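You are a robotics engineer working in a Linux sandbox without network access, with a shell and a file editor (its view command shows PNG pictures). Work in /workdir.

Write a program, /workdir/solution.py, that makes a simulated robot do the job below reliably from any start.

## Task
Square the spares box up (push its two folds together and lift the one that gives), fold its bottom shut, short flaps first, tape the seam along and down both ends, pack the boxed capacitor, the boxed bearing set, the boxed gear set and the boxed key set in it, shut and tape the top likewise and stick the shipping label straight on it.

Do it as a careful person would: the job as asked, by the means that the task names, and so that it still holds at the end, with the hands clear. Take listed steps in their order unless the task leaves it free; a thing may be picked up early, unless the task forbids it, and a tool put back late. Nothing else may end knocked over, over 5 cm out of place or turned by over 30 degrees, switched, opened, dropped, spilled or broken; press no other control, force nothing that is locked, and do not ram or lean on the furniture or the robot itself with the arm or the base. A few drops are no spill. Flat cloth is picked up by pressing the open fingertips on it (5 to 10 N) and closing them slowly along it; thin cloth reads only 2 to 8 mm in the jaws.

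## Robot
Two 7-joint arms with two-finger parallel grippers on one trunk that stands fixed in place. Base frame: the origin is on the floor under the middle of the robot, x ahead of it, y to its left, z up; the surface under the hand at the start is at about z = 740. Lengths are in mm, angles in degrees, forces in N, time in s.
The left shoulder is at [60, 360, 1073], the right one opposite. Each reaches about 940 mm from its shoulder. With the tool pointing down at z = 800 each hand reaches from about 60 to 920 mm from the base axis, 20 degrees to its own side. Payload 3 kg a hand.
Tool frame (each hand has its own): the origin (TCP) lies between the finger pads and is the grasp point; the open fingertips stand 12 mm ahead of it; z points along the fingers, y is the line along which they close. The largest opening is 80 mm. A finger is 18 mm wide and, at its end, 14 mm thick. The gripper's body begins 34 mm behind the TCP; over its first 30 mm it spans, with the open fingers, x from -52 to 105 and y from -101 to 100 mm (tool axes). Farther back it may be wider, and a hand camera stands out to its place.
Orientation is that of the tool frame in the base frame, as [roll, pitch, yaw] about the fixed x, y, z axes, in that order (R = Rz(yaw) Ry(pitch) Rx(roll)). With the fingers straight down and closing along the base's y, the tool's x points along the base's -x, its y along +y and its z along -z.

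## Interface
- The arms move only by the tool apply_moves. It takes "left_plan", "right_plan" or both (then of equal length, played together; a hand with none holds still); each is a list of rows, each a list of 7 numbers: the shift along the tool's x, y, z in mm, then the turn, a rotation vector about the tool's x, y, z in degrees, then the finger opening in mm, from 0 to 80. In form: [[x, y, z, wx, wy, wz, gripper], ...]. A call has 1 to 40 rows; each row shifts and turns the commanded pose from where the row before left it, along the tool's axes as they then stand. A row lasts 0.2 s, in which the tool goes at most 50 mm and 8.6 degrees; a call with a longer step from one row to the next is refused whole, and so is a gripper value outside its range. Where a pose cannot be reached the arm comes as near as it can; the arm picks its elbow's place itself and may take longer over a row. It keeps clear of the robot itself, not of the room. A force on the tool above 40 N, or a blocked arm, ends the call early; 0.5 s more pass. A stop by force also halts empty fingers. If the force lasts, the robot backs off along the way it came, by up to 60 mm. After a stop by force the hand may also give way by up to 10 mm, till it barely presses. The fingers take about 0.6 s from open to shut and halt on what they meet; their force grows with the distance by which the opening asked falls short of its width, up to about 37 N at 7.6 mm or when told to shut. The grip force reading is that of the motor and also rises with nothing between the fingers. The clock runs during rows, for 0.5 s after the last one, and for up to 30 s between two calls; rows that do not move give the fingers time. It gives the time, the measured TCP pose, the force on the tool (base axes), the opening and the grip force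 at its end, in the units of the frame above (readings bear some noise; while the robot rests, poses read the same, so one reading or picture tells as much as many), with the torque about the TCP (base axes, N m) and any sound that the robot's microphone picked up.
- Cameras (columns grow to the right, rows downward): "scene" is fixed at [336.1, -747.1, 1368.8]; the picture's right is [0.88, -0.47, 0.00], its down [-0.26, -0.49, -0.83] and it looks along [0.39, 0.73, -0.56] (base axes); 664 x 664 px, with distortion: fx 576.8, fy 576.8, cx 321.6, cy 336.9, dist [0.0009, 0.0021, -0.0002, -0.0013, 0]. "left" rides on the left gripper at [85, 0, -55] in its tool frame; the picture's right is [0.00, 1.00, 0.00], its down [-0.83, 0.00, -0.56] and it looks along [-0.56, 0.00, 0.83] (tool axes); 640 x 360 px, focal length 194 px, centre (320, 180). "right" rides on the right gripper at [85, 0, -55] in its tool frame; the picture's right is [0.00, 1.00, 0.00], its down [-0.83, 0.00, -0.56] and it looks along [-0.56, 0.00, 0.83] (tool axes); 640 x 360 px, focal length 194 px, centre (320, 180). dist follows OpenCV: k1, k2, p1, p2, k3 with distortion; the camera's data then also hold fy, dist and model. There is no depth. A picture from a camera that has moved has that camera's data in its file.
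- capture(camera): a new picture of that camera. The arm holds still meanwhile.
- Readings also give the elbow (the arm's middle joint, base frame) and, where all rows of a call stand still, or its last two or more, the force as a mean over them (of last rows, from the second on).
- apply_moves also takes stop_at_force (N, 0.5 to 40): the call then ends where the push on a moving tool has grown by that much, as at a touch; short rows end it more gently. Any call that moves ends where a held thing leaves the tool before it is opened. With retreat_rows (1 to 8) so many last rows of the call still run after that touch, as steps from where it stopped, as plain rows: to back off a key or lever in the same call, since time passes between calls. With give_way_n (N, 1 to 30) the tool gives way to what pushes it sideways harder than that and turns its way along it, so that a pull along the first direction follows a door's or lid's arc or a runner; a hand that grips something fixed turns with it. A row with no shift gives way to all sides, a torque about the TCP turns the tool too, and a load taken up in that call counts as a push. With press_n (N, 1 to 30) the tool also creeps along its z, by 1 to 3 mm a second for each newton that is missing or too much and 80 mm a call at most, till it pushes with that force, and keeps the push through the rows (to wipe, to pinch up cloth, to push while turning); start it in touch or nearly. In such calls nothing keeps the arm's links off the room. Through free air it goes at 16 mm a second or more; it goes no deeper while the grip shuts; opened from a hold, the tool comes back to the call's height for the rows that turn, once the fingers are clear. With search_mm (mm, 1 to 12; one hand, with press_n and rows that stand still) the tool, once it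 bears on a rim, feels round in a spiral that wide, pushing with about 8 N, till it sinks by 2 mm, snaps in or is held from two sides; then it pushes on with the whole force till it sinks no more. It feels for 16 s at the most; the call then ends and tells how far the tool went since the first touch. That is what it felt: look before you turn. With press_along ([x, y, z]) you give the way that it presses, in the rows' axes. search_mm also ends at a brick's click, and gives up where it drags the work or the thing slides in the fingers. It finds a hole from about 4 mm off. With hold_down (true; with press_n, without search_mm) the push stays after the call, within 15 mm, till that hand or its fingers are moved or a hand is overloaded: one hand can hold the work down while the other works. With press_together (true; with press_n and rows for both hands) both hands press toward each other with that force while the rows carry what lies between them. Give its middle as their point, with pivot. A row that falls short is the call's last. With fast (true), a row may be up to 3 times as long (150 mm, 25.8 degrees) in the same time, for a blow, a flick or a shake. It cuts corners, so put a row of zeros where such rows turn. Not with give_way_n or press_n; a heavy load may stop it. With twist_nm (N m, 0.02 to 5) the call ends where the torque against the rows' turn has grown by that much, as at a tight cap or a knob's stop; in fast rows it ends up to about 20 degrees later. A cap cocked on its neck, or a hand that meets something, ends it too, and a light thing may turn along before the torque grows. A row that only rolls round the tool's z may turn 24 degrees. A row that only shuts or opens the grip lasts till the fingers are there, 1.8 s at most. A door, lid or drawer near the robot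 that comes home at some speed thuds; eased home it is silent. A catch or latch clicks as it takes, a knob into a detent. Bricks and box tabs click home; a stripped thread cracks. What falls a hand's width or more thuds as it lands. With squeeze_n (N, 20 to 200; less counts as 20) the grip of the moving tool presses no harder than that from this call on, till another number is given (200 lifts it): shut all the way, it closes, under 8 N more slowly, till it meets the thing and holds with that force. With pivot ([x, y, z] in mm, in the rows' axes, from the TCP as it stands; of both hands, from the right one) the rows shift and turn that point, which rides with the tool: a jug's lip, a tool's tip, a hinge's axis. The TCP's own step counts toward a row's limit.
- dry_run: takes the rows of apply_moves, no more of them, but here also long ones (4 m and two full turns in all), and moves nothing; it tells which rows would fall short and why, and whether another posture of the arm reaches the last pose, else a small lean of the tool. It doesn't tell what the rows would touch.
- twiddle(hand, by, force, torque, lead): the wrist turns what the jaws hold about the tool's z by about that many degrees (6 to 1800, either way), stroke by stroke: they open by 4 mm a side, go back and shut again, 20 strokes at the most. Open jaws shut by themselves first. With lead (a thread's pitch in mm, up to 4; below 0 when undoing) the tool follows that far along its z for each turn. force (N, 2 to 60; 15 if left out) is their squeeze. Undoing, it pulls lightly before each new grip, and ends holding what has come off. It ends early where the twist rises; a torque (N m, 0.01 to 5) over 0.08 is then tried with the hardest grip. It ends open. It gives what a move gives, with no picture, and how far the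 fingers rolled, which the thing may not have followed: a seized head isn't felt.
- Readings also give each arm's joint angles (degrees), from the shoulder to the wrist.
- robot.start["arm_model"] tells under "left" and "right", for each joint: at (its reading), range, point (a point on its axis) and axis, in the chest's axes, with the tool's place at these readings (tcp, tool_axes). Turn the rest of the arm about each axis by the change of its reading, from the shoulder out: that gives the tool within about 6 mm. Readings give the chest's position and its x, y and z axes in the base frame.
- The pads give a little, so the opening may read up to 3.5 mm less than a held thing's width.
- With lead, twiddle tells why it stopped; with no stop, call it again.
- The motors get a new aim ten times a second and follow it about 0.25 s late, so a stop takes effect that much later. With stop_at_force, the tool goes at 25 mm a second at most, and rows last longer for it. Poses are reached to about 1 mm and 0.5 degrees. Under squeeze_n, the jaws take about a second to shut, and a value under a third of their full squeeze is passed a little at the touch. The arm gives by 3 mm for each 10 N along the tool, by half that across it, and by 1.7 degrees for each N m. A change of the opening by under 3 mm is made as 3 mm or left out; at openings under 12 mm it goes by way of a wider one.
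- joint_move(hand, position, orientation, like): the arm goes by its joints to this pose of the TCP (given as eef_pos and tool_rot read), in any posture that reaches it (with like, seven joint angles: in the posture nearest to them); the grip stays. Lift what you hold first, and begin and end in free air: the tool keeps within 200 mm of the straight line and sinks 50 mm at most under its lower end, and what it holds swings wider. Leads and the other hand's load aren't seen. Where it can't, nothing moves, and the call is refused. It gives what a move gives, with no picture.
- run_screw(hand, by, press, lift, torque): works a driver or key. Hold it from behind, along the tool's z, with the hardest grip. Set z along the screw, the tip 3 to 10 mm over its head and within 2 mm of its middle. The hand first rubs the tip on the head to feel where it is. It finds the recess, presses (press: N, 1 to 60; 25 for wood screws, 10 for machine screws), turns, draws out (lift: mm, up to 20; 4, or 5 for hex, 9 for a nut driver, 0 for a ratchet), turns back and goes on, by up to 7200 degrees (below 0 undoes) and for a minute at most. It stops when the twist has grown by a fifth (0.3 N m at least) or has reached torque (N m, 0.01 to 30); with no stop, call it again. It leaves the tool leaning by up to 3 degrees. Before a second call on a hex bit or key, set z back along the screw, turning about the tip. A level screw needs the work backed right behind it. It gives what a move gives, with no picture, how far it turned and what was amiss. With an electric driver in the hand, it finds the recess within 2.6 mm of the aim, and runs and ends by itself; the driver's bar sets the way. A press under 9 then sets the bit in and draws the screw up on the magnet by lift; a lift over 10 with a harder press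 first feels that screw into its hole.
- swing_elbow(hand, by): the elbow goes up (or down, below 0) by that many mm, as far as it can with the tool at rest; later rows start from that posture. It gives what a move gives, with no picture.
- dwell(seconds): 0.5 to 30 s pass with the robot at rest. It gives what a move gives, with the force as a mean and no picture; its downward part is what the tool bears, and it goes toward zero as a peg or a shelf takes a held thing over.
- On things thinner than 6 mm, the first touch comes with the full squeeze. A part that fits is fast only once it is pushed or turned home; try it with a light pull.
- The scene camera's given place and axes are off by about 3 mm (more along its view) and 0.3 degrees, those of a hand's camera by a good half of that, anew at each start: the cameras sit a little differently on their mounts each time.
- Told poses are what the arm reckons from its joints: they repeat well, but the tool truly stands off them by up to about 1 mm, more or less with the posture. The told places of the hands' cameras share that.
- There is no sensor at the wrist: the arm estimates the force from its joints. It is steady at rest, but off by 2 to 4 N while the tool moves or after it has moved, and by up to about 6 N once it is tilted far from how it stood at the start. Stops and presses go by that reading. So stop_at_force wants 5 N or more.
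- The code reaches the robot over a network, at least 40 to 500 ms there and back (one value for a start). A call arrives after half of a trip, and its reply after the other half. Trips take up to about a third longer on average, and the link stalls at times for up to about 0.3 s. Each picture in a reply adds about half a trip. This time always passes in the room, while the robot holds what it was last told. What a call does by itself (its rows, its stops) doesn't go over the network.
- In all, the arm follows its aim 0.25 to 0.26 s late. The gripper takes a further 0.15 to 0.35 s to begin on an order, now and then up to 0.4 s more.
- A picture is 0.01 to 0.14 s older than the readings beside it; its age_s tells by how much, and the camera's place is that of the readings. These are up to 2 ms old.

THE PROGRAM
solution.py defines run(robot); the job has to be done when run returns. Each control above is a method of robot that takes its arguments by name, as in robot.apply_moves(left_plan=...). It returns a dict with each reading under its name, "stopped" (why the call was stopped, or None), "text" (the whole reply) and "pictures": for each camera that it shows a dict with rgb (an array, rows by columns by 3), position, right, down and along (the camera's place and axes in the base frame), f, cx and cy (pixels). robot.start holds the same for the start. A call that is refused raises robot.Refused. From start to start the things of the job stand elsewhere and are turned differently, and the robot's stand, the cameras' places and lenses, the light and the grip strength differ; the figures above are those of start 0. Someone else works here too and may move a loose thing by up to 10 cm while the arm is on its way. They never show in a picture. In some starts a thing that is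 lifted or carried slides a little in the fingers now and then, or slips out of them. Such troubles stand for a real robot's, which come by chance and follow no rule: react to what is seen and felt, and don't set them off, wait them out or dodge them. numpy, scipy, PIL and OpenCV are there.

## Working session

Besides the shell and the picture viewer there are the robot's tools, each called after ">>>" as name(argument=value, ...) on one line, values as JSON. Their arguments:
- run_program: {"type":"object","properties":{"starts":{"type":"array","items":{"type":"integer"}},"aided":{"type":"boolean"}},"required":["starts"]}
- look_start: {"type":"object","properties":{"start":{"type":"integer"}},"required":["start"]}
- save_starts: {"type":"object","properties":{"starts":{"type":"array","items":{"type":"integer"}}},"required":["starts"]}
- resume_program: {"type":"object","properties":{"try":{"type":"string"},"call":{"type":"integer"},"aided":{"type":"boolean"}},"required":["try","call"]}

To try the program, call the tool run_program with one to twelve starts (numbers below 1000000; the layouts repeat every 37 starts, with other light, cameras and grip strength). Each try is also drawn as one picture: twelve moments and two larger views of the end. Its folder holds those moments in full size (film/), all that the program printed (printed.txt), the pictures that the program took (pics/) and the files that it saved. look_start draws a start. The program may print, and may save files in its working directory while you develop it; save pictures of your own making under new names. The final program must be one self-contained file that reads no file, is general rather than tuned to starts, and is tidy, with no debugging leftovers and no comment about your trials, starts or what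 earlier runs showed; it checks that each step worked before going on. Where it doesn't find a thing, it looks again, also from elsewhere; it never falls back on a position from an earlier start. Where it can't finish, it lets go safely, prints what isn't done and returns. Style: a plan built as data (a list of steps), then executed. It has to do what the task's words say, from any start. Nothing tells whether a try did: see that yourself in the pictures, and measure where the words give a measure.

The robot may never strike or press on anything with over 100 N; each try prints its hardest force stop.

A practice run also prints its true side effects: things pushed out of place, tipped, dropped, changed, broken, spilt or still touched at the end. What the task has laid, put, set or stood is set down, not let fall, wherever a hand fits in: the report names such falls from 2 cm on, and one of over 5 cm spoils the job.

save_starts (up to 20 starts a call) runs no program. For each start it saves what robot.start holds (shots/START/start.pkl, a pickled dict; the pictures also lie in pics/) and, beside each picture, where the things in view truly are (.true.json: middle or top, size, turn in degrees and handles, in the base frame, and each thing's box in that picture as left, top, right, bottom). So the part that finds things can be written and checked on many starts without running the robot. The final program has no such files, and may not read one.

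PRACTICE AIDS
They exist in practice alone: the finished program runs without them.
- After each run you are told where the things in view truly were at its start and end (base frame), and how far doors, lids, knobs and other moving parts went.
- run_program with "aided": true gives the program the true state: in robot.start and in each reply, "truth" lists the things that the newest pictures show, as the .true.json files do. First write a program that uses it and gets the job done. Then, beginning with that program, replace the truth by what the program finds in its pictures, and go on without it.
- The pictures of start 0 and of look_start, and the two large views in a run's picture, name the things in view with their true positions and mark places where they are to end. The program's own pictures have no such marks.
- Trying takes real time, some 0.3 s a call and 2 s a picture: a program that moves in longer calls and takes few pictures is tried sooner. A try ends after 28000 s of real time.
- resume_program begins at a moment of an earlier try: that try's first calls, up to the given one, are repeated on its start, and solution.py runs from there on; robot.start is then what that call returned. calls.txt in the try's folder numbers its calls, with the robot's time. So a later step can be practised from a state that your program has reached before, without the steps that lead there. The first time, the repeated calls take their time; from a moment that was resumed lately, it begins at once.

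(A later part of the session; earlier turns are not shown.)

>>> run_program(starts=[46,50,58,60,108,110,63,101,93,41,55,74], aided=false)

```text
start 46: the program ran to its end; ended at 1222 s after 488 calls; force stops 0; side effects: none; picture: runs/080_start46/film.png
truly, at the start (base frame, mm): spares box middle [630.0, -75.0, 742.0], turned -87.0 degrees; boxed capacitor middle [834.0, 227.0, 767.0], turned 135.0 degrees; spares box inside top [585.0, -78.0, 818.0], turned -87.0 degrees; boxed bearing set middle [761.0, 298.0, 766.0], turned 141.0 degrees; boxed gear set middle [762.0, 150.0, 769.0], turned 131.0 degrees; boxed key set middle [683.0, 214.0, 765.0], turned 147.0 degrees; shipping label middle [853.0, -293.0, 815.0], turned -75.0 degrees; spares box back bottom flap middle [549.0, -230.0, 751.0], turned to 0.0 degrees (shut 90.0, open 0.0); spares box front bottom flap middle [541.0, -80.0, 742.0], turned to 0.0 degrees (shut 90.0, open 0.0); spares box left bottom flap middle [543.0, -45.0, 748.0], turned to 0.0 degrees (shut 90.0, open 0.0); spares box back wall middle [638.0, -225.0, 751.0], turned to 178.0 degrees (shut 90.0, open 0.0); spares box left wall middle [628.0, -40.0, 748.0], turned to 2.0 degrees (shut 90.0, open 0.0); spares box back top flap middle [727.0, -220.0, 751.0], turned to 0.0 degrees (shut 90.0, open 0.0); picking board middle [760.0, 219.0, 746.0], turned 138.0 degrees; spares box front top flap middle [719.0, -71.0, 742.0], turned to 0.0 degrees (shut 90.0, open 0.0); spares box left top flap middle [713.0, -36.0, 748.0], turned to 0.0 degrees (shut 90.0, open 0.0)
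truly, at the end (base frame, mm): spares box middle [611.0, -148.0, 792.0], turned -177.0 degrees; boxed gear set middle [687.0, 56.0, 764.0], turned -116.0 degrees; shipping label middle [607.0, -102.0, 845.0], turned -87.0 degrees; spares box front top flap middle [609.0, -110.0, 843.0], turned to 90.2 degrees (shut 90.0, open 0.0); spares box back top flap middle [604.0, -32.0, 843.0], turned to 90.2 degrees (shut 90.0, open 0.0); spares box right top flap middle [533.0, -75.0, 839.0], turned to 89.9 degrees (shut 90.0, open 0.0); spares box left top flap middle [680.0, -67.0, 839.0], turned to 89.9 degrees (shut 90.0, open 0.0); spares box back wall middle [602.0, 6.0, 792.0], turned to 90.2 degrees (shut 90.0, open 0.0); spares box right wall middle [495.0, -77.0, 792.0], turned to 89.8 degrees (shut 90.0, open 0.0); spares box left wall middle [718.0, -65.0, 792.0], turned to 89.8 degrees (shut 90.0, open 0.0); picking board middle [760.0, 219.0, 746.0], turned 138.0 degrees; red tape gun middle [629.0, -473.0, 769.0], turned 3.0 degrees
truly, parts that move: spares box back bottom flap turns from 90 (shut) to 0 (open) degrees: 0 at the start, -9.7 to 90.2 on the way, 90 at the end; spares box front bottom flap turns from 90 (shut) to 0 (open) degrees: 0 at the start, -0.5 to 90.3 on the way, 90 at the end; spares box left bottom flap turns from 90 (shut) to 0 (open) degrees: 0 at the start, -2.5 to 115.1 on the way, 89.7 at the end; spares box back wall turns from 90 (shut) to 0 (open) degrees: 178 at the start, 46.1 to 178 on the way, 90.2 at the end; spares box left wall turns from 90 (shut) to 0 (open) degrees: 2 at the start, 2 to 133.9 on the way, 89.8 at the end; spares box back top flap turns from 90 (shut) to 0 (open) degrees: 0 at the start, -60.6 to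 90.3 on the way, 90.2 at the end; spares box front top flap turns from 90 (shut) to 0 (open) degrees: 0 at the start, -61.1 to 90.3 on the way, 90.2 at the end; spares box left top flap turns from 90 (shut) to 0 (open) degrees: 0 at the start, 0 to 114.3 on the way, 89.9 at the end
pack the gear set: the left hand stopped (stopped in row 12 (left hand): the held thing left the tool; the commanded pose is now the measured one)
pack the gear set: the gear set is not to be seen
end 24@466 stick the labe t1221

start 50: the program ran to its end; ended at 119 s after 83 calls; force stops 1, the hardest at 40 N; side effects: none; picture: runs/080_start50/film.png
truly, at the start (base frame, mm): spares box middle [525.0, -120.0, 742.0], turned -90.0 degrees; boxed capacitor middle [696.0, 230.0, 767.0], turned 147.0 degrees; spares box inside top [480.0, -120.0, 818.0], turned -90.0 degrees; boxed bearing set middle [610.0, 286.0, 766.0], turned 152.0 degrees; boxed gear set middle [641.0, 141.0, 769.0], turned 142.0 degrees; boxed key set middle [551.0, 188.0, 765.0], turned 159.0 degrees; shipping label middle [749.0, -345.0, 815.0], turned -90.0 degrees; picking board middle [625.0, 208.0, 746.0], turned 150.0 degrees; spares box back top flap middle [614.0, -270.0, 751.0], turned to 0.0 degrees (shut 90.0, open 0.0); spares box right top flap middle [610.0, -305.0, 744.0], turned to -0.0 degrees (shut 90.0, open 0.0); spares box back wall middle [525.0, -270.0, 751.0], turned to 178.0 degrees (shut 90.0, open 0.0); spares box right wall middle [525.0, -305.0, 744.0], turned to 2.0 degrees (shut 90.0, open 0.0); label feeder middle [775.0, -345.0, 777.0], turned -90.0 degrees; red tape gun middle [536.0, -489.0, 769.0], turned 0.0 degrees; spares box back bottom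 flap middle [436.0, -270.0, 751.0], turned to 0.0 degrees (shut 90.0, open 0.0); spares box right bottom flap middle [440.0, -305.0, 744.0], turned to -0.0 degrees (shut 90.0, open 0.0)
truly, at the end (base frame, mm): spares box middle [528.0, -81.0, 838.0], turned -90.0 degrees; boxed capacitor middle [696.0, 230.0, 767.0], turned 147.0 degrees; boxed bearing set middle [610.0, 286.0, 766.0], turned 152.0 degrees; boxed gear set middle [641.0, 141.0, 769.0], turned 142.0 degrees; boxed key set middle [551.0, 188.0, 765.0], turned 159.0 degrees; shipping label middle [749.0, -345.0, 815.0], turned -90.0 degrees; spares box left wall middle [528.0, -104.0, 937.0], turned to 60.5 degrees (shut 90.0, open 0.0); spares box left bottom flap middle [443.0, -104.0, 937.0], turned to 0.4 degrees (shut 90.0, open 0.0); spares box left top flap middle [613.0, -104.0, 937.0], turned to 0.0 degrees (shut 90.0, open 0.0); spares box back wall middle [527.0, -235.0, 840.0], turned to 119.5 degrees (shut 90.0, open 0.0); spares box front bottom flap middle [439.0, -81.0, 838.0], turned to 0.0 degrees (shut 90.0, open 0.0); spares box back bottom flap middle [439.0, -234.0, 840.0], turned to 0.5 degrees (shut 90.0, open 0.0); spares box front top flap middle [617.0, -82.0, 838.0], turned to 0.0 degrees (shut 90.0, open 0.0); spares box back top flap middle [616.0, -235.0, 840.0], turned to 0.0 degrees (shut 90.0, open 0.0); spares box right bottom flap middle [443.0, -212.0, 742.0], turned to -0.0 degrees (shut 90.0, open 0.0); red tape gun middle [536.0, -489.0, 769.0], turned 0.0 degrees
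truly, parts that move: spares box back top flap turns from 90 (shut) to 0 (open) degrees: 0 at the start, 0 to 0 on the way, 0 at the end; spares box right top flap turns from 90 (shut) to 0 (open) degrees: -0 at the start, -0 to -0 on the way, 0 at the end; spares box back wall turns from 90 (shut) to 0 (open) degrees: 178 at the start, 56.4 to 178 on the way, 119.5 at the end; spares box right wall turns from 90 (shut) to 0 (open) degrees: 2 at the start, 2 to 123.6 on the way, 60.5 at the end; spares box back bottom flap turns from 90 (shut) to 0 (open) degrees: 0 at the start, 0 to 0.5 on the way, 0.5 at the end; spares box right bottom flap turns from 90 (shut) to 0 (open) degrees: -0 at the start, -0.1 to -0 on the way, -0 at the end; spares box front bottom flap turns from 90 (shut) to 0 (open) degrees: 0 at the start, 0 to 0 on the way, 0 at the end; spares box left wall turns from 90 (shut) to 0 (open) degrees: 2 at the start, 2 to 123.6 on the way, 60.5 at the end
push the box open: the left and the right hand stopped (stopped in row 31 (left hand): the force on the tool passed its limit at 40 N (the readings are from after the stop); the commanded pose is now the measured one)
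push the box open: the box is not where, or not as, it should be
push the box open: the box is not where, or not as, it should be
push the box open: the box is not where, or not as, it should be
push the box open: not found: flat box
push the box open: the box is not where, or not as, it should be
push the box open: the box is not where, or not as, it should be
push the box open: the box is not where, or not as, it should be
push the box open: not found: flat box
push the box open: the box is not where, or not as, it should be
push the box open: the box is not where, or not as, it should be
push the box open: the box is not where, or not as, it should be
FAILED 1@3 push the box o t119

start 58: the program ran to its end; ended at 1050 s after 497 calls; force stops 1, the hardest at 40 N; side effects: none; picture: runs/080_start58/film.png
truly, at the start (base frame, mm): spares box middle [597.0, -134.0, 742.0], turned -102.0 degrees; boxed capacitor middle [713.0, 216.0, 767.0], turned 170.0 degrees; spares box inside top [553.0, -125.0, 818.0], turned -102.0 degrees; boxed bearing set middle [612.0, 233.0, 766.0], turned 176.0 degrees; boxed gear set middle [698.0, 112.0, 769.0], turned 166.0 degrees; boxed key set middle [596.0, 119.0, 765.0], turned -178.0 degrees; shipping label middle [851.0, -286.0, 815.0], turned -52.0 degrees; spares box back bottom flap middle [480.0, -262.0, 751.0], turned to 0.0 degrees (shut 90.0, open 0.0); spares box back wall middle [566.0, -280.0, 751.0], turned to 178.0 degrees (shut 90.0, open 0.0); spares box right bottom flap middle [476.0, -297.0, 744.0], turned to -0.0 degrees (shut 90.0, open 0.0); spares box right wall middle [559.0, -315.0, 744.0], turned to 2.0 degrees (shut 90.0, open 0.0); spares box front bottom flap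 middle [510.0, -116.0, 742.0], turned to 0.0 degrees (shut 90.0, open 0.0); spares box back top flap middle [653.0, -298.0, 751.0], turned to 0.0 degrees (shut 90.0, open 0.0); spares box left bottom flap middle [521.0, -82.0, 748.0], turned to 0.0 degrees (shut 90.0, open 0.0); spares box left wall middle [604.0, -99.0, 748.0], turned to 2.0 degrees (shut 90.0, open 0.0); spares box right top flap middle [642.0, -332.0, 744.0], turned to -0.0 degrees (shut 90.0, open 0.0)
truly, at the end (base frame, mm): spares box middle [622.0, -178.0, 792.0], turned -175.0 degrees; shipping label middle [620.0, -133.0, 845.0], turned -86.0 degrees; spares box back top flap middle [616.0, -63.0, 843.0], turned to 90.0 degrees (shut 90.0, open 0.0); spares box front top flap middle [618.0, -140.0, 843.0], turned to 90.0 degrees (shut 90.0, open 0.0); spares box right top flap middle [544.0, -108.0, 839.0], turned to 89.7 degrees (shut 90.0, open 0.0); spares box left top flap middle [691.0, -94.0, 839.0], turned to 89.7 degrees (shut 90.0, open 0.0); spares box back wall middle [613.0, -25.0, 792.0], turned to 88.4 degrees (shut 90.0, open 0.0); spares box right wall middle [506.0, -110.0, 792.0], turned to 91.6 degrees (shut 90.0, open 0.0); spares box left wall middle [729.0, -92.0, 792.0], turned to 91.6 degrees (shut 90.0, open 0.0); picking board middle [656.0, 167.0, 746.0], turned 173.0 degrees; label feeder middle [871.0, -270.0, 777.0], turned -52.0 degrees
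truly, parts that move: spares box back bottom flap turns from 90 (shut) to 0 (open) degrees: 0 at the start, -8.7 to 90.2 on the way, 90 at the end; spares box back wall turns from 90 (shut) to 0 (open) degrees: 178 at the start, 45.1 to 178 on the way, 88.4 at the end; spares box right bottom flap turns from 90 (shut) to 0 (open) degrees: -0 at the start, -1.5 to 114.7 on the way, 89.7 at the end; spares box right wall turns from 90 (shut) to 0 (open) degrees: 2 at the start, 2 to 134.9 on the way, 91.6 at the end; spares box front bottom flap turns from 90 (shut) to 0 (open) degrees: 0 at the start, -0.4 to 90.3 on the way, 90 at the end; spares box back top flap turns from 90 (shut) to 0 (open) degrees: 0 at the start, -60.3 to 90 on the way, 90 at the end; spares box left bottom flap turns from 90 (shut) to 0 (open) degrees: 0 at the start, -1.1 to 114.8 on the way, 89.7 at the end; spares box left wall turns from 90 (shut) to 0 (open) degrees: 2 at the start, 2 to 134.9 on the way, 91.6 at the end
pack the gear set: the hand missed the gear set
peel the label off: the right hand stopped (stopped in row 4 (right hand): the force on the tool passed its limit at 40 N (the readings are from after the stop); the commanded pose is now the measured one)
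end 24@475 stick the labe t1050

start 60: the program ran to its end; ended at 1138 s after 503 calls; force stops 0; side effects: none; picture: runs/080_start60/film.png
truly, at the start (base frame, mm): spares box middle [517.0, -184.0, 742.0], turned 24.0 degrees; boxed capacitor middle [578.0, 221.0, 767.0], turned 147.0 degrees; spares box inside top [535.0, -225.0, 818.0], turned 24.0 degrees; boxed bearing set middle [492.0, 276.0, 766.0], turned 153.0 degrees; boxed gear set middle [524.0, 131.0, 769.0], turned 143.0 degrees; shipping label middle [760.0, -425.0, 815.0], turned -79.0 degrees; spares box left bottom flap middle [519.0, -276.0, 748.0], turned to 0.0 degrees (shut 90.0, open 0.0); spares box front bottom flap middle [553.0, -266.0, 742.0], turned to 0.0 degrees (shut 90.0, open 0.0); spares box left wall middle [485.0, -198.0, 748.0], turned to 2.0 degrees (shut 90.0, open 0.0); spares box left top flap middle [451.0, -121.0, 748.0], turned to 0.0 degrees (shut 90.0, open 0.0); picking board middle [507.0, 198.0, 746.0], turned 150.0 degrees; spares box front top flap middle [481.0, -103.0, 742.0], turned to 0.0 degrees (shut 90.0, open 0.0); spares box back bottom flap middle [690.0, -206.0, 751.0], turned to 0.0 degrees (shut 90.0, open 0.0); red tape gun middle [533.0, -564.0, 769.0], turned -6.0 degrees; spares box back wall middle [654.0, -124.0, 751.0], turned to 178.0 degrees (shut 90.0, open 0.0); spares box back top flap middle [619.0, -43.0, 751.0], turned to 0.0 degrees (shut 90.0, open 0.0)
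truly, at the end (base frame, mm): spares box middle [585.0, -171.0, 792.0], turned 165.0 degrees; shipping label middle [595.0, -129.0, 845.0], turned -105.0 degrees; spares box front top flap middle [595.0, -135.0, 843.0], turned to 90.3 degrees (shut 90.0, open 0.0); spares box back top flap middle [613.0, -59.0, 843.0], turned to 90.2 degrees (shut 90.0, open 0.0); spares box right top flap middle [533.0, -78.0, 839.0], turned to 90.0 degrees (shut 90.0, open 0.0); spares box left top flap middle [675.0, -116.0, 839.0], turned to 90.0 degrees (shut 90.0, open 0.0); spares box back wall middle [623.0, -22.0, 792.0], turned to 90.7 degrees (shut 90.0, open 0.0); spares box right wall middle [496.0, -68.0, 792.0], turned to 89.3 degrees (shut 90.0, open 0.0); spares box left wall middle [712.0, -125.0, 792.0], turned to 89.3 degrees (shut 90.0, open 0.0); picking board middle [507.0, 198.0, 746.0], turned 150.0 degrees; label feeder middle [785.0, -420.0, 777.0], turned -79.0 degrees
truly, parts that move: spares box left bottom flap turns from 90 (shut) to 0 (open) degrees: 0 at the start, -2.3 to 114.7 on the way, 89.7 at the end; spares box front bottom flap turns from 90 (shut) to 0 (open) degrees: 0 at the start, -0.7 to 90.3 on the way, 90 at the end; spares box left wall turns from 90 (shut) to 0 (open) degrees: 2 at the start, 2 to 133.8 on the way, 89.3 at the end; spares box left top flap turns from 90 (shut) to 0 (open) degrees: 0 at the start, 0 to 115 on the way, 90 at the end; spares box front top flap turns from 90 (shut) to 0 (open) degrees: 0 at the start, -61 to 90.3 on the way, 90.3 at the end; spares box back bottom flap turns from 90 (shut) to 0 (open) degrees: 0 at the start, -9.3 to 90.1 on the way, 90 at the end; spares box back wall turns from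 90 (shut) to 0 (open) degrees: 178 at the start, 46.2 to 178 on the way, 90.7 at the end; spares box back top flap turns from 90 (shut) to 0 (open) degrees: 0 at the start, -60.7 to 90.3 on the way, 90.2 at the end
pack the gear set: the hand missed the gear set
end 24@482 stick the labe t1137

start 108: the program ran to its end; ended at 994 s after 456 calls; force stops 0; side effects: none; picture: runs/080_start108/film.png
truly, at the start (base frame, mm): spares box middle [564.0, -92.0, 742.0], turned -104.0 degrees; boxed capacitor middle [684.0, 146.0, 767.0], turned 25.0 degrees; spares box inside top [520.0, -81.0, 818.0], turned -104.0 degrees; boxed bearing set middle [776.0, 189.0, 766.0], turned 30.0 degrees; boxed gear set middle [636.0, 240.0, 769.0], turned 20.0 degrees; boxed key set middle [724.0, 292.0, 765.0], turned 37.0 degrees; shipping label middle [819.0, -366.0, 815.0], turned -55.0 degrees; spares box back top flap middle [613.0, -259.0, 751.0], turned to 0.0 degrees (shut 90.0, open 0.0); spares box right top flap middle [601.0, -292.0, 744.0], turned to -0.0 degrees (shut 90.0, open 0.0); spares box back wall middle [527.0, -237.0, 751.0], turned to 178.0 degrees (shut 90.0, open 0.0); spares box right wall middle [518.0, -272.0, 744.0], turned to 2.0 degrees (shut 90.0, open 0.0); picking board middle [702.0, 218.0, 746.0], turned 28.0 degrees; spares box back bottom flap middle [441.0, -216.0, 751.0], turned to 0.0 degrees (shut 90.0, open 0.0); spares box right bottom flap middle [436.0, -251.0, 744.0], turned to -0.0 degrees (shut 90.0, open 0.0); spares box front top flap middle [650.0, -114.0, 742.0], turned to 0.0 degrees (shut 90.0, open 0.0); spares box left top flap middle [655.0, -79.0, 748.0], turned to 0.0 degrees (shut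 90.0, open 0.0)
truly, at the end (base frame, mm): spares box middle [592.0, -148.0, 792.0], turned 173.0 degrees; shipping label middle [594.0, -105.0, 845.0], turned -97.0 degrees; spares box front top flap middle [596.0, -110.0, 843.0], turned to 90.3 degrees (shut 90.0, open 0.0); spares box back top flap middle [606.0, -33.0, 843.0], turned to 90.3 degrees (shut 90.0, open 0.0); spares box right top flap middle [528.0, -63.0, 839.0], turned to 90.0 degrees (shut 90.0, open 0.0); spares box left top flap middle [674.0, -81.0, 839.0], turned to 90.0 degrees (shut 90.0, open 0.0); spares box back wall middle [610.0, 5.0, 792.0], turned to 90.1 degrees (shut 90.0, open 0.0); spares box right wall middle [490.0, -58.0, 792.0], turned to 89.9 degrees (shut 90.0, open 0.0); spares box left wall middle [712.0, -85.0, 792.0], turned to 89.9 degrees (shut 90.0, open 0.0); picking board middle [702.0, 218.0, 746.0], turned 28.0 degrees
truly, parts that move: spares box back top flap turns from 90 (shut) to 0 (open) degrees: 0 at the start, -61.3 to 90.3 on the way, 90.3 at the end; spares box right top flap turns from 90 (shut) to 0 (open) degrees: -0 at the start, -1.5 to 114.9 on the way, 90 at the end; spares box back wall turns from 90 (shut) to 0 (open) degrees: 178 at the start, 45.2 to 178 on the way, 90.1 at the end; spares box right wall turns from 90 (shut) to 0 (open) degrees: 2 at the start, 2 to 134.8 on the way, 89.9 at the end; spares box back bottom flap turns from 90 (shut) to 0 (open) degrees: 0 at the start, -9.3 to 90.3 on the way, 90 at the end; spares box right bottom flap turns from 90 (shut) to 0 (open) degrees: -0 at the start, -1.6 to 115.1 on the way, 89.7 at the end; spares box front top flap turns from 90 (shut) to 0 (open) degrees: 0 at the start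, -60.9 to 90.3 on the way, 90.3 at the end; spares box left top flap turns from 90 (shut) to 0 (open) degrees: 0 at the start, 0 to 114.3 on the way, 90 at the end
pack the key set: the hand met the key set instead of taking it
end 24@435 stick the labe t993

start 110: the program ran to its end; ended at 1076 s after 478 calls; force stops 0; side effects: none; picture: runs/080_start110/film.png
truly, at the start (base frame, mm): boxed capacitor middle [811.0, 274.0, 767.0], turned 154.0 degrees; spares box inside top [552.0, -112.0, 818.0], turned -100.0 degrees; boxed bearing set middle [719.0, 318.0, 766.0], turned 160.0 degrees; boxed gear set middle [768.0, 178.0, 769.0], turned 149.0 degrees; boxed key set middle [673.0, 213.0, 765.0], turned 166.0 degrees; shipping label middle [869.0, -324.0, 815.0], turned -113.0 degrees; spares box back top flap middle [658.0, -283.0, 751.0], turned to 0.0 degrees (shut 90.0, open 0.0); spares box back wall middle [570.0, -267.0, 751.0], turned to 178.0 degrees (shut 90.0, open 0.0); spares box right top flap middle [648.0, -316.0, 744.0], turned to -0.0 degrees (shut 90.0, open 0.0); spares box right wall middle [564.0, -302.0, 744.0], turned to 2.0 degrees (shut 90.0, open 0.0); spares box back bottom flap middle [483.0, -252.0, 751.0], turned to 0.0 degrees (shut 90.0, open 0.0); spares box front top flap middle [683.0, -135.0, 742.0], turned to 0.0 degrees (shut 90.0, open 0.0); spares box right bottom flap middle [481.0, -288.0, 744.0], turned to -0.0 degrees (shut 90.0, open 0.0); spares box left top flap middle [686.0, -100.0, 748.0], turned to 0.0 degrees (shut 90.0, open 0.0); spares box left wall middle [602.0, -85.0, 748.0], turned to 2.0 degrees (shut 90.0, open 0.0); spares box front bottom flap middle [508.0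, -105.0, 742.0], turned to 0.0 degrees (shut 90.0, open 0.0)
truly, at the end (base frame, mm): spares box middle [574.0, -88.0, 792.0], turned 176.0 degrees; shipping label middle [576.0, -40.0, 845.0], turned -93.0 degrees; spares box front top flap middle [577.0, -50.0, 843.0], turned to 90.2 degrees (shut 90.0, open 0.0); spares box back top flap middle [582.0, 28.0, 843.0], turned to 90.1 degrees (shut 90.0, open 0.0); spares box right top flap middle [506.0, -6.0, 839.0], turned to 89.9 degrees (shut 90.0, open 0.0); spares box left top flap middle [653.0, -16.0, 839.0], turned to 89.9 degrees (shut 90.0, open 0.0); spares box back wall middle [584.0, 66.0, 792.0], turned to 90.1 degrees (shut 90.0, open 0.0); spares box right wall middle [468.0, -4.0, 792.0], turned to 89.9 degrees (shut 90.0, open 0.0); spares box left wall middle [691.0, -18.0, 792.0], turned to 89.9 degrees (shut 90.0, open 0.0); picking board middle [744.0, 243.0, 746.0], turned 157.0 degrees
truly, parts that move: spares box back top flap turns from 90 (shut) to 0 (open) degrees: 0 at the start, -61.2 to 90.2 on the way, 90.1 at the end; spares box back wall turns from 90 (shut) to 0 (open) degrees: 178 at the start, 45.3 to 178 on the way, 90.1 at the end; spares box right top flap turns from 90 (shut) to 0 (open) degrees: -0 at the start, -1.6 to 114.9 on the way, 89.9 at the end; spares box right wall turns from 90 (shut) to 0 (open) degrees: 2 at the start, 2 to 134.7 on the way, 89.9 at the end; spares box back bottom flap turns from 90 (shut) to 0 (open) degrees: 0 at the start, -9.8 to 90.3 on the way, 90 at the end; spares box front top flap turns from 90 (shut) to 0 (open) degrees: 0 at the start, -60.9 to 90.3 on the way, 90.2 at the end; spares box right bottom flap turns from 90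 (shut) to 0 (open) degrees: -0 at the start, -1.5 to 114.5 on the way, 89.7 at the end; spares box left top flap turns from 90 (shut) to 0 (open) degrees: 0 at the start, 0 to 114.2 on the way, 89.9 at the end
pack the key set: the hand missed the key set
end 24@457 stick the labe t1075

start 63: the program ran to its end; ended at 1074 s after 451 calls; force stops 0; side effects: none; picture: runs/080_start63/film.png
truly, at the start (base frame, mm): spares box middle [578.0, -44.0, 742.0], turned -94.0 degrees; boxed capacitor middle [738.0, 187.0, 767.0], turned 27.0 degrees; spares box inside top [534.0, -40.0, 818.0], turned -94.0 degrees; boxed bearing set middle [829.0, 233.0, 766.0], turned 32.0 degrees; boxed gear set middle [687.0, 279.0, 769.0], turned 22.0 degrees; boxed key set middle [773.0, 334.0, 765.0], turned 39.0 degrees; shipping label middle [817.0, -278.0, 815.0], turned -100.0 degrees; spares box back wall middle [567.0, -193.0, 751.0], turned to 178.0 degrees (shut 90.0, open 0.0); spares box back top flap middle [656.0, -200.0, 751.0], turned to 0.0 degrees (shut 90.0, open 0.0); spares box right wall middle [565.0, -228.0, 744.0], turned to 2.0 degrees (shut 90.0, open 0.0); spares box right top flap middle [650.0, -234.0, 744.0], turned to -0.0 degrees (shut 90.0, open 0.0); spares box back bottom flap middle [479.0, -187.0, 751.0], turned to 0.0 degrees (shut 90.0, open 0.0); spares box right bottom flap middle [480.0, -222.0, 744.0], turned to -0.0 degrees (shut 90.0, open 0.0); spares box front top flap middle [667.0, -50.0, 742.0], turned to 0.0 degrees (shut 90.0, open 0.0); spares box left wall middle [581.0, -9.0, 748.0], turned to 2.0 degrees (shut 90.0, open 0.0); spares box left top flap middle [665.0, -15.0, 748.0], turned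 to 0.0 degrees (shut 90.0, open 0.0)
truly, at the end (base frame, mm): spares box middle [533.0, -57.0, 792.0], turned -177.0 degrees; shipping label middle [530.0, -12.0, 845.0], turned -88.0 degrees; spares box front top flap middle [532.0, -19.0, 843.0], turned to 90.3 degrees (shut 90.0, open 0.0); spares box back top flap middle [527.0, 58.0, 843.0], turned to 90.2 degrees (shut 90.0, open 0.0); spares box right top flap middle [456.0, 16.0, 839.0], turned to 90.0 degrees (shut 90.0, open 0.0); spares box left top flap middle [603.0, 23.0, 839.0], turned to 90.0 degrees (shut 90.0, open 0.0); spares box back wall middle [526.0, 96.0, 792.0], turned to 90.4 degrees (shut 90.0, open 0.0); spares box right wall middle [418.0, 15.0, 792.0], turned to 89.6 degrees (shut 90.0, open 0.0); spares box left wall middle [641.0, 25.0, 792.0], turned to 89.6 degrees (shut 90.0, open 0.0); spares box front bottom flap middle [532.0, -19.0, 742.0], turned to 90.0 degrees (shut 90.0, open 0.0)
truly, parts that move: spares box back wall turns from 90 (shut) to 0 (open) degrees: 178 at the start, 45.2 to 178 on the way, 90.4 at the end; spares box back top flap turns from 90 (shut) to 0 (open) degrees: 0 at the start, -60.6 to 90.3 on the way, 90.2 at the end; spares box right wall turns from 90 (shut) to 0 (open) degrees: 2 at the start, 2 to 134.8 on the way, 89.6 at the end; spares box right top flap turns from 90 (shut) to 0 (open) degrees: -0 at the start, -0.2 to 115.4 on the way, 90 at the end; spares box back bottom flap turns from 90 (shut) to 0 (open) degrees: 0 at the start, -9.9 to 90.3 on the way, 90 at the end; spares box right bottom flap turns from 90 (shut) to 0 (open) degrees: -0 at the start, -1.3 to 114.4 on the way, 89.7 at the end; spares box front top flap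 turns from 90 (shut) to 0 (open) degrees: 0 at the start, -60.4 to 90.3 on the way, 90.3 at the end; spares box left wall turns from 90 (shut) to 0 (open) degrees: 2 at the start, 2 to 134.8 on the way, 89.6 at the end
end 24@430 stick the labe t1074

start 101: the program ran to its end; ended at 1097 s after 514 calls; force stops 0; side effects: none; picture: runs/080_start101/film.png
truly, at the start (base frame, mm): spares box middle [625.0, -120.0, 742.0], turned -90.0 degrees; boxed capacitor middle [695.0, 265.0, 767.0], turned -65.0 degrees; spares box inside top [580.0, -120.0, 818.0], turned -90.0 degrees; boxed bearing set middle [738.0, 172.0, 766.0], turned -60.0 degrees; boxed gear set middle [789.0, 312.0, 769.0], turned -70.0 degrees; boxed key set middle [841.0, 224.0, 765.0], turned -54.0 degrees; shipping label middle [849.0, -345.0, 815.0], turned -90.0 degrees; spares box back wall middle [625.0, -270.0, 751.0], turned to 178.0 degrees (shut 90.0, open 0.0); spares box back top flap middle [714.0, -270.0, 751.0], turned to 0.0 degrees (shut 90.0, open 0.0); spares box right wall middle [625.0, -305.0, 744.0], turned to 2.0 degrees (shut 90.0, open 0.0); spares box right top flap middle [710.0, -305.0, 744.0], turned to -0.0 degrees (shut 90.0, open 0.0); spares box back bottom flap middle [536.0, -270.0, 751.0], turned to 0.0 degrees (shut 90.0, open 0.0); spares box right bottom flap middle [540.0, -305.0, 744.0], turned to -0.0 degrees (shut 90.0, open 0.0); spares box front top flap middle [714.0, -120.0, 742.0], turned to 0.0 degrees (shut 90.0, open 0.0); spares box left wall middle [625.0, -85.0, 748.0], turned to 2.0 degrees (shut 90.0, open 0.0); red tape gun middle [636.0, -489.0, 769.0], turned 0.0 degrees
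truly, at the end (base frame, mm): spares box middle [612.0, -134.0, 792.0], turned -176.0 degrees; shipping label middle [610.0, -87.0, 845.0], turned -87.0 degrees; spares box front top flap middle [609.0, -96.0, 843.0], turned to 90.3 degrees (shut 90.0, open 0.0); spares box back top flap middle [604.0, -18.0, 843.0], turned to 90.2 degrees (shut 90.0, open 0.0); spares box right top flap middle [533.0, -62.0, 839.0], turned to 90.0 degrees (shut 90.0, open 0.0); spares box left top flap middle [680.0, -52.0, 839.0], turned to 90.0 degrees (shut 90.0, open 0.0); spares box back wall middle [601.0, 20.0, 792.0], turned to 90.2 degrees (shut 90.0, open 0.0); spares box right wall middle [495.0, -64.0, 792.0], turned to 89.8 degrees (shut 90.0, open 0.0); spares box left wall middle [718.0, -50.0, 792.0], turned to 89.8 degrees (shut 90.0, open 0.0); picking board middle [767.0, 246.0, 746.0], turned -62.0 degrees
truly, parts that move: spares box back wall turns from 90 (shut) to 0 (open) degrees: 178 at the start, 45 to 178 on the way, 90.2 at the end; spares box back top flap turns from 90 (shut) to 0 (open) degrees: 0 at the start, -60.8 to 90.3 on the way, 90.2 at the end; spares box right wall turns from 90 (shut) to 0 (open) degrees: 2 at the start, 2 to 135 on the way, 89.8 at the end; spares box right top flap turns from 90 (shut) to 0 (open) degrees: -0 at the start, -0.9 to 114.6 on the way, 90 at the end; spares box back bottom flap turns from 90 (shut) to 0 (open) degrees: 0 at the start, -8.8 to 90.2 on the way, 90 at the end; spares box right bottom flap turns from 90 (shut) to 0 (open) degrees: -0 at the start, -1 to 114.7 on the way, 89.7 at the end; spares box front top flap turns from 90 (shut) to 0 (open) degrees: 0 at the start, -60.3 to 90.3 on the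 way, 90.3 at the end; spares box left wall turns from 90 (shut) to 0 (open) degrees: 2 at the start, 2 to 135 on the way, 89.8 at the end
tape the bottom: the roller does not bear on the box
end 24@492 stick the labe t1097

start 93: the program ran to its end; ended at 1040 s after 447 calls; force stops 0; side effects: none; picture: runs/080_start93/film.png
truly, at the start (base frame, mm): spares box middle [604.0, -53.0, 742.0], turned -108.0 degrees; boxed capacitor middle [739.0, 405.0, 767.0], turned 145.0 degrees; spares box inside top [562.0, -39.0, 818.0], turned -108.0 degrees; boxed bearing set middle [656.0, 464.0, 766.0], turned 150.0 degrees; boxed gear set middle [681.0, 318.0, 769.0], turned 140.0 degrees; boxed key set middle [593.0, 368.0, 765.0], turned 156.0 degrees; shipping label middle [837.0, -269.0, 815.0], turned -90.0 degrees; picking board middle [668.0, 386.0, 746.0], turned 148.0 degrees; spares box back wall middle [558.0, -196.0, 751.0], turned to 178.0 degrees (shut 90.0, open 0.0); spares box back top flap middle [643.0, -223.0, 751.0], turned to 0.0 degrees (shut 90.0, open 0.0); spares box back bottom flap middle [474.0, -169.0, 751.0], turned to 0.0 degrees (shut 90.0, open 0.0); spares box left wall middle [615.0, -19.0, 748.0], turned to 2.0 degrees (shut 90.0, open 0.0); spares box right wall middle [548.0, -229.0, 744.0], turned to 2.0 degrees (shut 90.0, open 0.0); spares box front top flap middle [689.0, -80.0, 742.0], turned to 0.0 degrees (shut 90.0, open 0.0); spares box front bottom flap middle [519.0, -26.0, 742.0], turned to 0.0 degrees (shut 90.0, open 0.0); spares box left top flap middle [696.0, -45.0, 748.0], turned to 0.0 degrees (shut 90.0, open 0.0)
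truly, at the end (base frame, mm): spares box middle [591.0, -23.0, 792.0], turned 180.0 degrees; shipping label middle [586.0, 21.0, 845.0], turned -90.0 degrees; spares box front top flap middle [591.0, 16.0, 843.0], turned to 90.2 degrees (shut 90.0, open 0.0); spares box back top flap middle [591.0, 93.0, 843.0], turned to 90.1 degrees (shut 90.0, open 0.0); spares box right top flap middle [517.0, 54.0, 839.0], turned to 89.9 degrees (shut 90.0, open 0.0); spares box left top flap middle [664.0, 54.0, 839.0], turned to 89.9 degrees (shut 90.0, open 0.0); spares box back wall middle [591.0, 131.0, 792.0], turned to 90.1 degrees (shut 90.0, open 0.0); spares box right wall middle [479.0, 54.0, 792.0], turned to 89.9 degrees (shut 90.0, open 0.0); spares box left wall middle [702.0, 54.0, 792.0], turned to 89.9 degrees (shut 90.0, open 0.0); picking board middle [668.0, 386.0, 746.0], turned 148.0 degrees
truly, parts that move: spares box back wall turns from 90 (shut) to 0 (open) degrees: 178 at the start, 45 to 178 on the way, 90.1 at the end; spares box back top flap turns from 90 (shut) to 0 (open) degrees: 0 at the start, -60.5 to 90.2 on the way, 90.1 at the end; spares box back bottom flap turns from 90 (shut) to 0 (open) degrees: 0 at the start, -9.3 to 90.3 on the way, 90 at the end; spares box left wall turns from 90 (shut) to 0 (open) degrees: 2 at the start, 2 to 135 on the way, 89.9 at the end; spares box right wall turns from 90 (shut) to 0 (open) degrees: 2 at the start, 2 to 135 on the way, 89.9 at the end; spares box front top flap turns from 90 (shut) to 0 (open) degrees: 0 at the start, -60.3 to 90.3 on the way, 90.2 at the end; spares box front bottom flap turns from 90 (shut) to 0 (open) degrees: 0 at the start, -0.8 to 90.3 on the way, 90 at the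 end; spares box left top flap turns from 90 (shut) to 0 (open) degrees: 0 at the start, 0 to 115 on the way, 89.9 at the end
end 24@425 stick the labe t1040

start 41: the program ran to its end; ended at 473 s after 208 calls; force stops 0; side effects: none; picture: runs/080_start41/film.png
truly, at the start (base frame, mm): spares box middle [537.0, 22.0, 742.0], turned -87.0 degrees; boxed capacitor middle [654.0, 286.0, 767.0], turned 37.0 degrees; spares box inside top [492.0, 19.0, 818.0], turned -87.0 degrees; boxed bearing set middle [736.0, 347.0, 766.0], turned 42.0 degrees; boxed gear set middle [589.0, 368.0, 769.0], turned 32.0 degrees; boxed key set middle [665.0, 437.0, 765.0], turned 48.0 degrees; shipping label middle [817.0, -300.0, 815.0], turned -72.0 degrees; picking board middle [658.0, 360.0, 746.0], turned 40.0 degrees; spares box back top flap middle [633.0, -123.0, 751.0], turned to 0.0 degrees (shut 90.0, open 0.0); spares box back wall middle [545.0, -128.0, 751.0], turned to 178.0 degrees (shut 90.0, open 0.0); spares box right top flap middle [631.0, -159.0, 744.0], turned to -0.0 degrees (shut 90.0, open 0.0); spares box right wall middle [547.0, -163.0, 744.0], turned to 2.0 degrees (shut 90.0, open 0.0); spares box front top flap middle [626.0, 26.0, 742.0], turned to 0.0 degrees (shut 90.0, open 0.0); spares box back bottom flap middle [456.0, -133.0, 751.0], turned to 0.0 degrees (shut 90.0, open 0.0); spares box left top flap middle [620.0, 61.0, 748.0], turned to 0.0 degrees (shut 90.0, open 0.0); spares box right bottom flap middle [462.0, -168.0, 744.0], turned to -0.0 degrees (shut 90.0, open 0.0)
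truly, at the end (base frame, mm): spares box middle [574.0, -131.0, 793.0], turned 168.0 degrees; boxed capacitor middle [654.0, 286.0, 767.0], turned 37.0 degrees; boxed bearing set middle [736.0, 347.0, 766.0], turned 42.0 degrees; boxed gear set middle [589.0, 368.0, 769.0], turned 32.0 degrees; boxed key set middle [665.0, 437.0, 765.0], turned 48.0 degrees; shipping label middle [817.0, -300.0, 815.0], turned -72.0 degrees; spares box front top flap middle [575.0, -131.0, 881.0], turned to 0.6 degrees (shut 90.0, open 0.0); spares box back top flap middle [608.0, 18.0, 881.0], turned to 0.7 degrees (shut 90.0, open 0.0); spares box right top flap middle [482.0, -33.0, 877.0], turned to 0.0 degrees (shut 90.0, open 0.0); spares box left top flap middle [701.0, -79.0, 877.0], turned to 0.0 degrees (shut 90.0, open 0.0); spares box back wall middle [608.0, 19.0, 792.0], turned to 89.4 degrees (shut 90.0, open 0.0); spares box right wall middle [482.0, -33.0, 792.0], turned to 90.6 degrees (shut 90.0, open 0.0); spares box left wall middle [701.0, -79.0, 792.0], turned to 90.6 degrees (shut 90.0, open 0.0); spares box front bottom flap middle [582.0, -94.0, 742.0], turned to 89.9 degrees (shut 90.0, open 0.0); spares box back bottom flap middle [600.0, -19.0, 742.0], turned to 90.0 degrees (shut 90.0, open 0.0); spares box right bottom flap middle [519.0, -42.0, 746.0], turned to 89.7 degrees (shut 90.0, open 0.0)
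truly, parts that move: spares box back top flap turns from 90 (shut) to 0 (open) degrees: 0 at the start, 0 to 1.9 on the way, 0.7 at the end; spares box back wall turns from 90 (shut) to 0 (open) degrees: 178 at the start, 45 to 178 on the way, 89.4 at the end; spares box right top flap turns from 90 (shut) to 0 (open) degrees: -0 at the start, -0 to -0 on the way, 0 at the end; spares box right wall turns from 90 (shut) to 0 (open) degrees: 2 at the start, 2 to 135 on the way, 90.6 at the end; spares box front top flap turns from 90 (shut) to 0 (open) degrees: 0 at the start, 0 to 7.4 on the way, 0.6 at the end; spares box back bottom flap turns from 90 (shut) to 0 (open) degrees: 0 at the start, -3.8 to 90.1 on the way, 90 at the end; spares box left top flap turns from 90 (shut) to 0 (open) degrees: 0 at the start, 0 to 0 on the way, 0 at the end; spares box right bottom flap turns from 90 (shut) to 0 (open) degrees: -0 at the start, -0.5 to 115.4 on the way, 89.7 at the end
FAILED 10@172 turn it over t473

start 55: the program ran to its end; ended at 984 s after 483 calls; force stops 0; side effects: none; picture: runs/080_start55/film.png
truly, at the start (base frame, mm): spares box middle [583.0, -135.0, 742.0], turned -96.0 degrees; boxed capacitor middle [724.0, 195.0, 767.0], turned -167.0 degrees; spares box inside top [538.0, -131.0, 818.0], turned -96.0 degrees; boxed bearing set middle [624.0, 172.0, 766.0], turned -162.0 degrees; boxed gear set middle [750.0, 93.0, 769.0], turned -172.0 degrees; boxed key set middle [653.0, 61.0, 765.0], turned -155.0 degrees; shipping label middle [797.0, -350.0, 815.0], turned -95.0 degrees; spares box back wall middle [567.0, -285.0, 751.0], turned to 178.0 degrees (shut 90.0, open 0.0); spares box back bottom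 flap middle [479.0, -275.0, 751.0], turned to 0.0 degrees (shut 90.0, open 0.0); spares box right wall middle [564.0, -320.0, 744.0], turned to 2.0 degrees (shut 90.0, open 0.0); spares box right bottom flap middle [479.0, -311.0, 744.0], turned to -0.0 degrees (shut 90.0, open 0.0); spares box back top flap middle [656.0, -294.0, 751.0], turned to 0.0 degrees (shut 90.0, open 0.0); spares box right top flap middle [648.0, -328.0, 744.0], turned to -0.0 degrees (shut 90.0, open 0.0); red tape gun middle [571.0, -505.0, 769.0], turned -11.0 degrees; spares box front bottom flap middle [494.0, -126.0, 742.0], turned to 0.0 degrees (shut 90.0, open 0.0); spares box left wall middle [586.0, -100.0, 748.0], turned to 2.0 degrees (shut 90.0, open 0.0)
truly, at the end (base frame, mm): spares box middle [584.0, -309.0, 866.0], turned 0.0 degrees; boxed capacitor middle [724.0, 195.0, 767.0], turned -167.0 degrees; spares box inside top [585.0, -232.0, 911.0], turned 0.0 degrees; boxed bearing set middle [624.0, 172.0, 766.0], turned -162.0 degrees; boxed gear set middle [750.0, 93.0, 769.0], turned -172.0 degrees; boxed key set middle [653.0, 61.0, 765.0], turned -155.0 degrees; shipping label middle [797.0, -350.0, 815.0], turned -95.0 degrees; spares box left bottom flap middle [514.0, -234.0, 913.0], turned to 90.0 degrees (shut 90.0, open 0.0); spares box left wall middle [476.0, -232.0, 866.0], turned to 87.4 degrees (shut 90.0, open 0.0); spares box front bottom flap middle [584.0, -271.0, 917.0], turned to 89.9 degrees (shut 90.0, open 0.0); spares box back bottom flap middle [591.0, -193.0, 917.0], turned to 90.3 degrees (shut 90.0, open 0.0); spares box back wall middle [591.0, -155.0, 866.0], turned to 92.6 degrees (shut 90.0, open 0.0); spares box right bottom flap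 middle [661.0, -231.0, 913.0], turned to 90.0 degrees (shut 90.0, open 0.0); spares box left top flap middle [476.0, -232.0, 782.0], turned to 0.0 degrees (shut 90.0, open 0.0); spares box front top flap middle [584.0, -308.0, 778.0], turned to 1.4 degrees (shut 90.0, open 0.0); red tape gun middle [554.0, -518.0, 769.0], turned -11.0 degrees
truly, parts that move: spares box back wall turns from 90 (shut) to 0 (open) degrees: 178 at the start, 45.2 to 178 on the way, 92.6 at the end; spares box back bottom flap turns from 90 (shut) to 0 (open) degrees: 0 at the start, -8.3 to 90.3 on the way, 90.3 at the end; spares box right wall turns from 90 (shut) to 0 (open) degrees: 2 at the start, 2 to 134.8 on the way, 87.4 at the end; spares box right bottom flap turns from 90 (shut) to 0 (open) degrees: -0 at the start, -1.9 to 115.2 on the way, 90 at the end; spares box back top flap turns from 90 (shut) to 0 (open) degrees: 0 at the start, -0.2 to 3.1 on the way, 0.2 at the end; spares box right top flap turns from 90 (shut) to 0 (open) degrees: -0 at the start, -0 to -0 on the way, -0 at the end; spares box front bottom flap turns from 90 (shut) to 0 (open) degrees: 0 at the start, -0.6 to 90.3 on the way, 89.9 at the end; spares box left wall turns from 90 (shut) to 0 (open) degrees: 2 at the start, 2 to 134.8 on the way, 87.4 at the end
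tape the bottom: the right hand stopped (out of reach)
tape the bottom: the right hand stopped (out of reach)
tape the bottom: the right hand stopped (out of reach)
   refused joint_move it found no way there; nothing moved
   refused joint_move it found no way there; nothing moved
tape the bottom: the right hand stopped (out of reach)
tape the bottom: the right hand stopped (out of reach)
FAILED 8@86 tape the botto t984

start 74: the program ran to its end; ended at 1004 s after 457 calls; force stops 0; side effects: none; picture: runs/080_start74/film.png
truly, at the start (base frame, mm): spares box middle [595.0, -113.0, 742.0], turned 119.0 degrees; boxed capacitor middle [606.0, 237.0, 767.0], turned -20.0 degrees; spares box inside top [634.0, -92.0, 818.0], turned 119.0 degrees; boxed bearing set middle [702.0, 201.0, 766.0], turned -15.0 degrees; boxed gear set middle [640.0, 336.0, 769.0], turned -25.0 degrees; boxed key set middle [739.0, 310.0, 765.0], turned -9.0 degrees; shipping label middle [811.0, -333.0, 815.0], turned -80.0 degrees; spares box left top flap middle [537.0, -184.0, 748.0], turned to 0.0 degrees (shut 90.0, open 0.0); picking board middle [671.0, 274.0, 746.0], turned -18.0 degrees; spares box left wall middle [612.0, -144.0, 748.0], turned to 2.0 degrees (shut 90.0, open 0.0); spares box front top flap middle [517.0, -155.0, 742.0], turned to 0.0 degrees (shut 90.0, open 0.0); spares box right bottom flap middle [581.0, 90.0, 744.0], turned to -0.0 degrees (shut 90.0, open 0.0); spares box left bottom flap middle [686.0, -103.0, 748.0], turned to 0.0 degrees (shut 90.0, open 0.0); spares box front bottom flap middle [673.0, -70.0, 742.0], turned to 0.0 degrees (shut 90.0, open 0.0); spares box back bottom flap middle [601.0, 61.0,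 751.0], turned to 0.0 degrees (shut 90.0, open 0.0); spares box back top flap middle [445.0, -24.0, 751.0], turned to 0.0 degrees (shut 90.0, open 0.0)
truly, at the end (base frame, mm): spares box middle [594.0, -101.0, 792.0], turned -177.0 degrees; shipping label middle [590.0, -54.0, 845.0], turned -86.0 degrees; spares box front top flap middle [592.0, -63.0, 843.0], turned to 90.3 degrees (shut 90.0, open 0.0); spares box back top flap middle [587.0, 14.0, 843.0], turned to 90.2 degrees (shut 90.0, open 0.0); spares box right top flap middle [516.0, -28.0, 839.0], turned to 90.0 degrees (shut 90.0, open 0.0); spares box left top flap middle [663.0, -21.0, 839.0], turned to 90.0 degrees (shut 90.0, open 0.0); spares box back wall middle [585.0, 52.0, 792.0], turned to 90.5 degrees (shut 90.0, open 0.0); spares box right wall middle [478.0, -30.0, 792.0], turned to 89.5 degrees (shut 90.0, open 0.0); spares box left wall middle [701.0, -18.0, 792.0], turned to 89.5 degrees (shut 90.0, open 0.0); picking board middle [671.0, 274.0, 746.0], turned -18.0 degrees
truly, parts that move: spares box left top flap turns from 90 (shut) to 0 (open) degrees: 0 at the start, 0 to 114.3 on the way, 90 at the end; spares box left wall turns from 90 (shut) to 0 (open) degrees: 2 at the start, 2 to 133.9 on the way, 89.5 at the end; spares box front top flap turns from 90 (shut) to 0 (open) degrees: 0 at the start, -60.4 to 90.3 on the way, 90.3 at the end; spares box right bottom flap turns from 90 (shut) to 0 (open) degrees: -0 at the start, -1.7 to 114.7 on the way, 89.7 at the end; spares box left bottom flap turns from 90 (shut) to 0 (open) degrees: 0 at the start, -2.2 to 115.3 on the way, 89.7 at the end; spares box front bottom flap turns from 90 (shut) to 0 (open) degrees: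 0 at the start, -0.5 to 90.3 on the way, 90 at the end; spares box back bottom flap turns from 90 (shut) to 0 (open) degrees: 0 at the start, -8.2 to 90.1 on the way, 90 at the end; spares box back top flap turns from 90 (shut) to 0 (open) degrees: 0 at the start, -60.7 to 90.3 on the way, 90.2 at the end
end 24@436 stick the labe t1004
```

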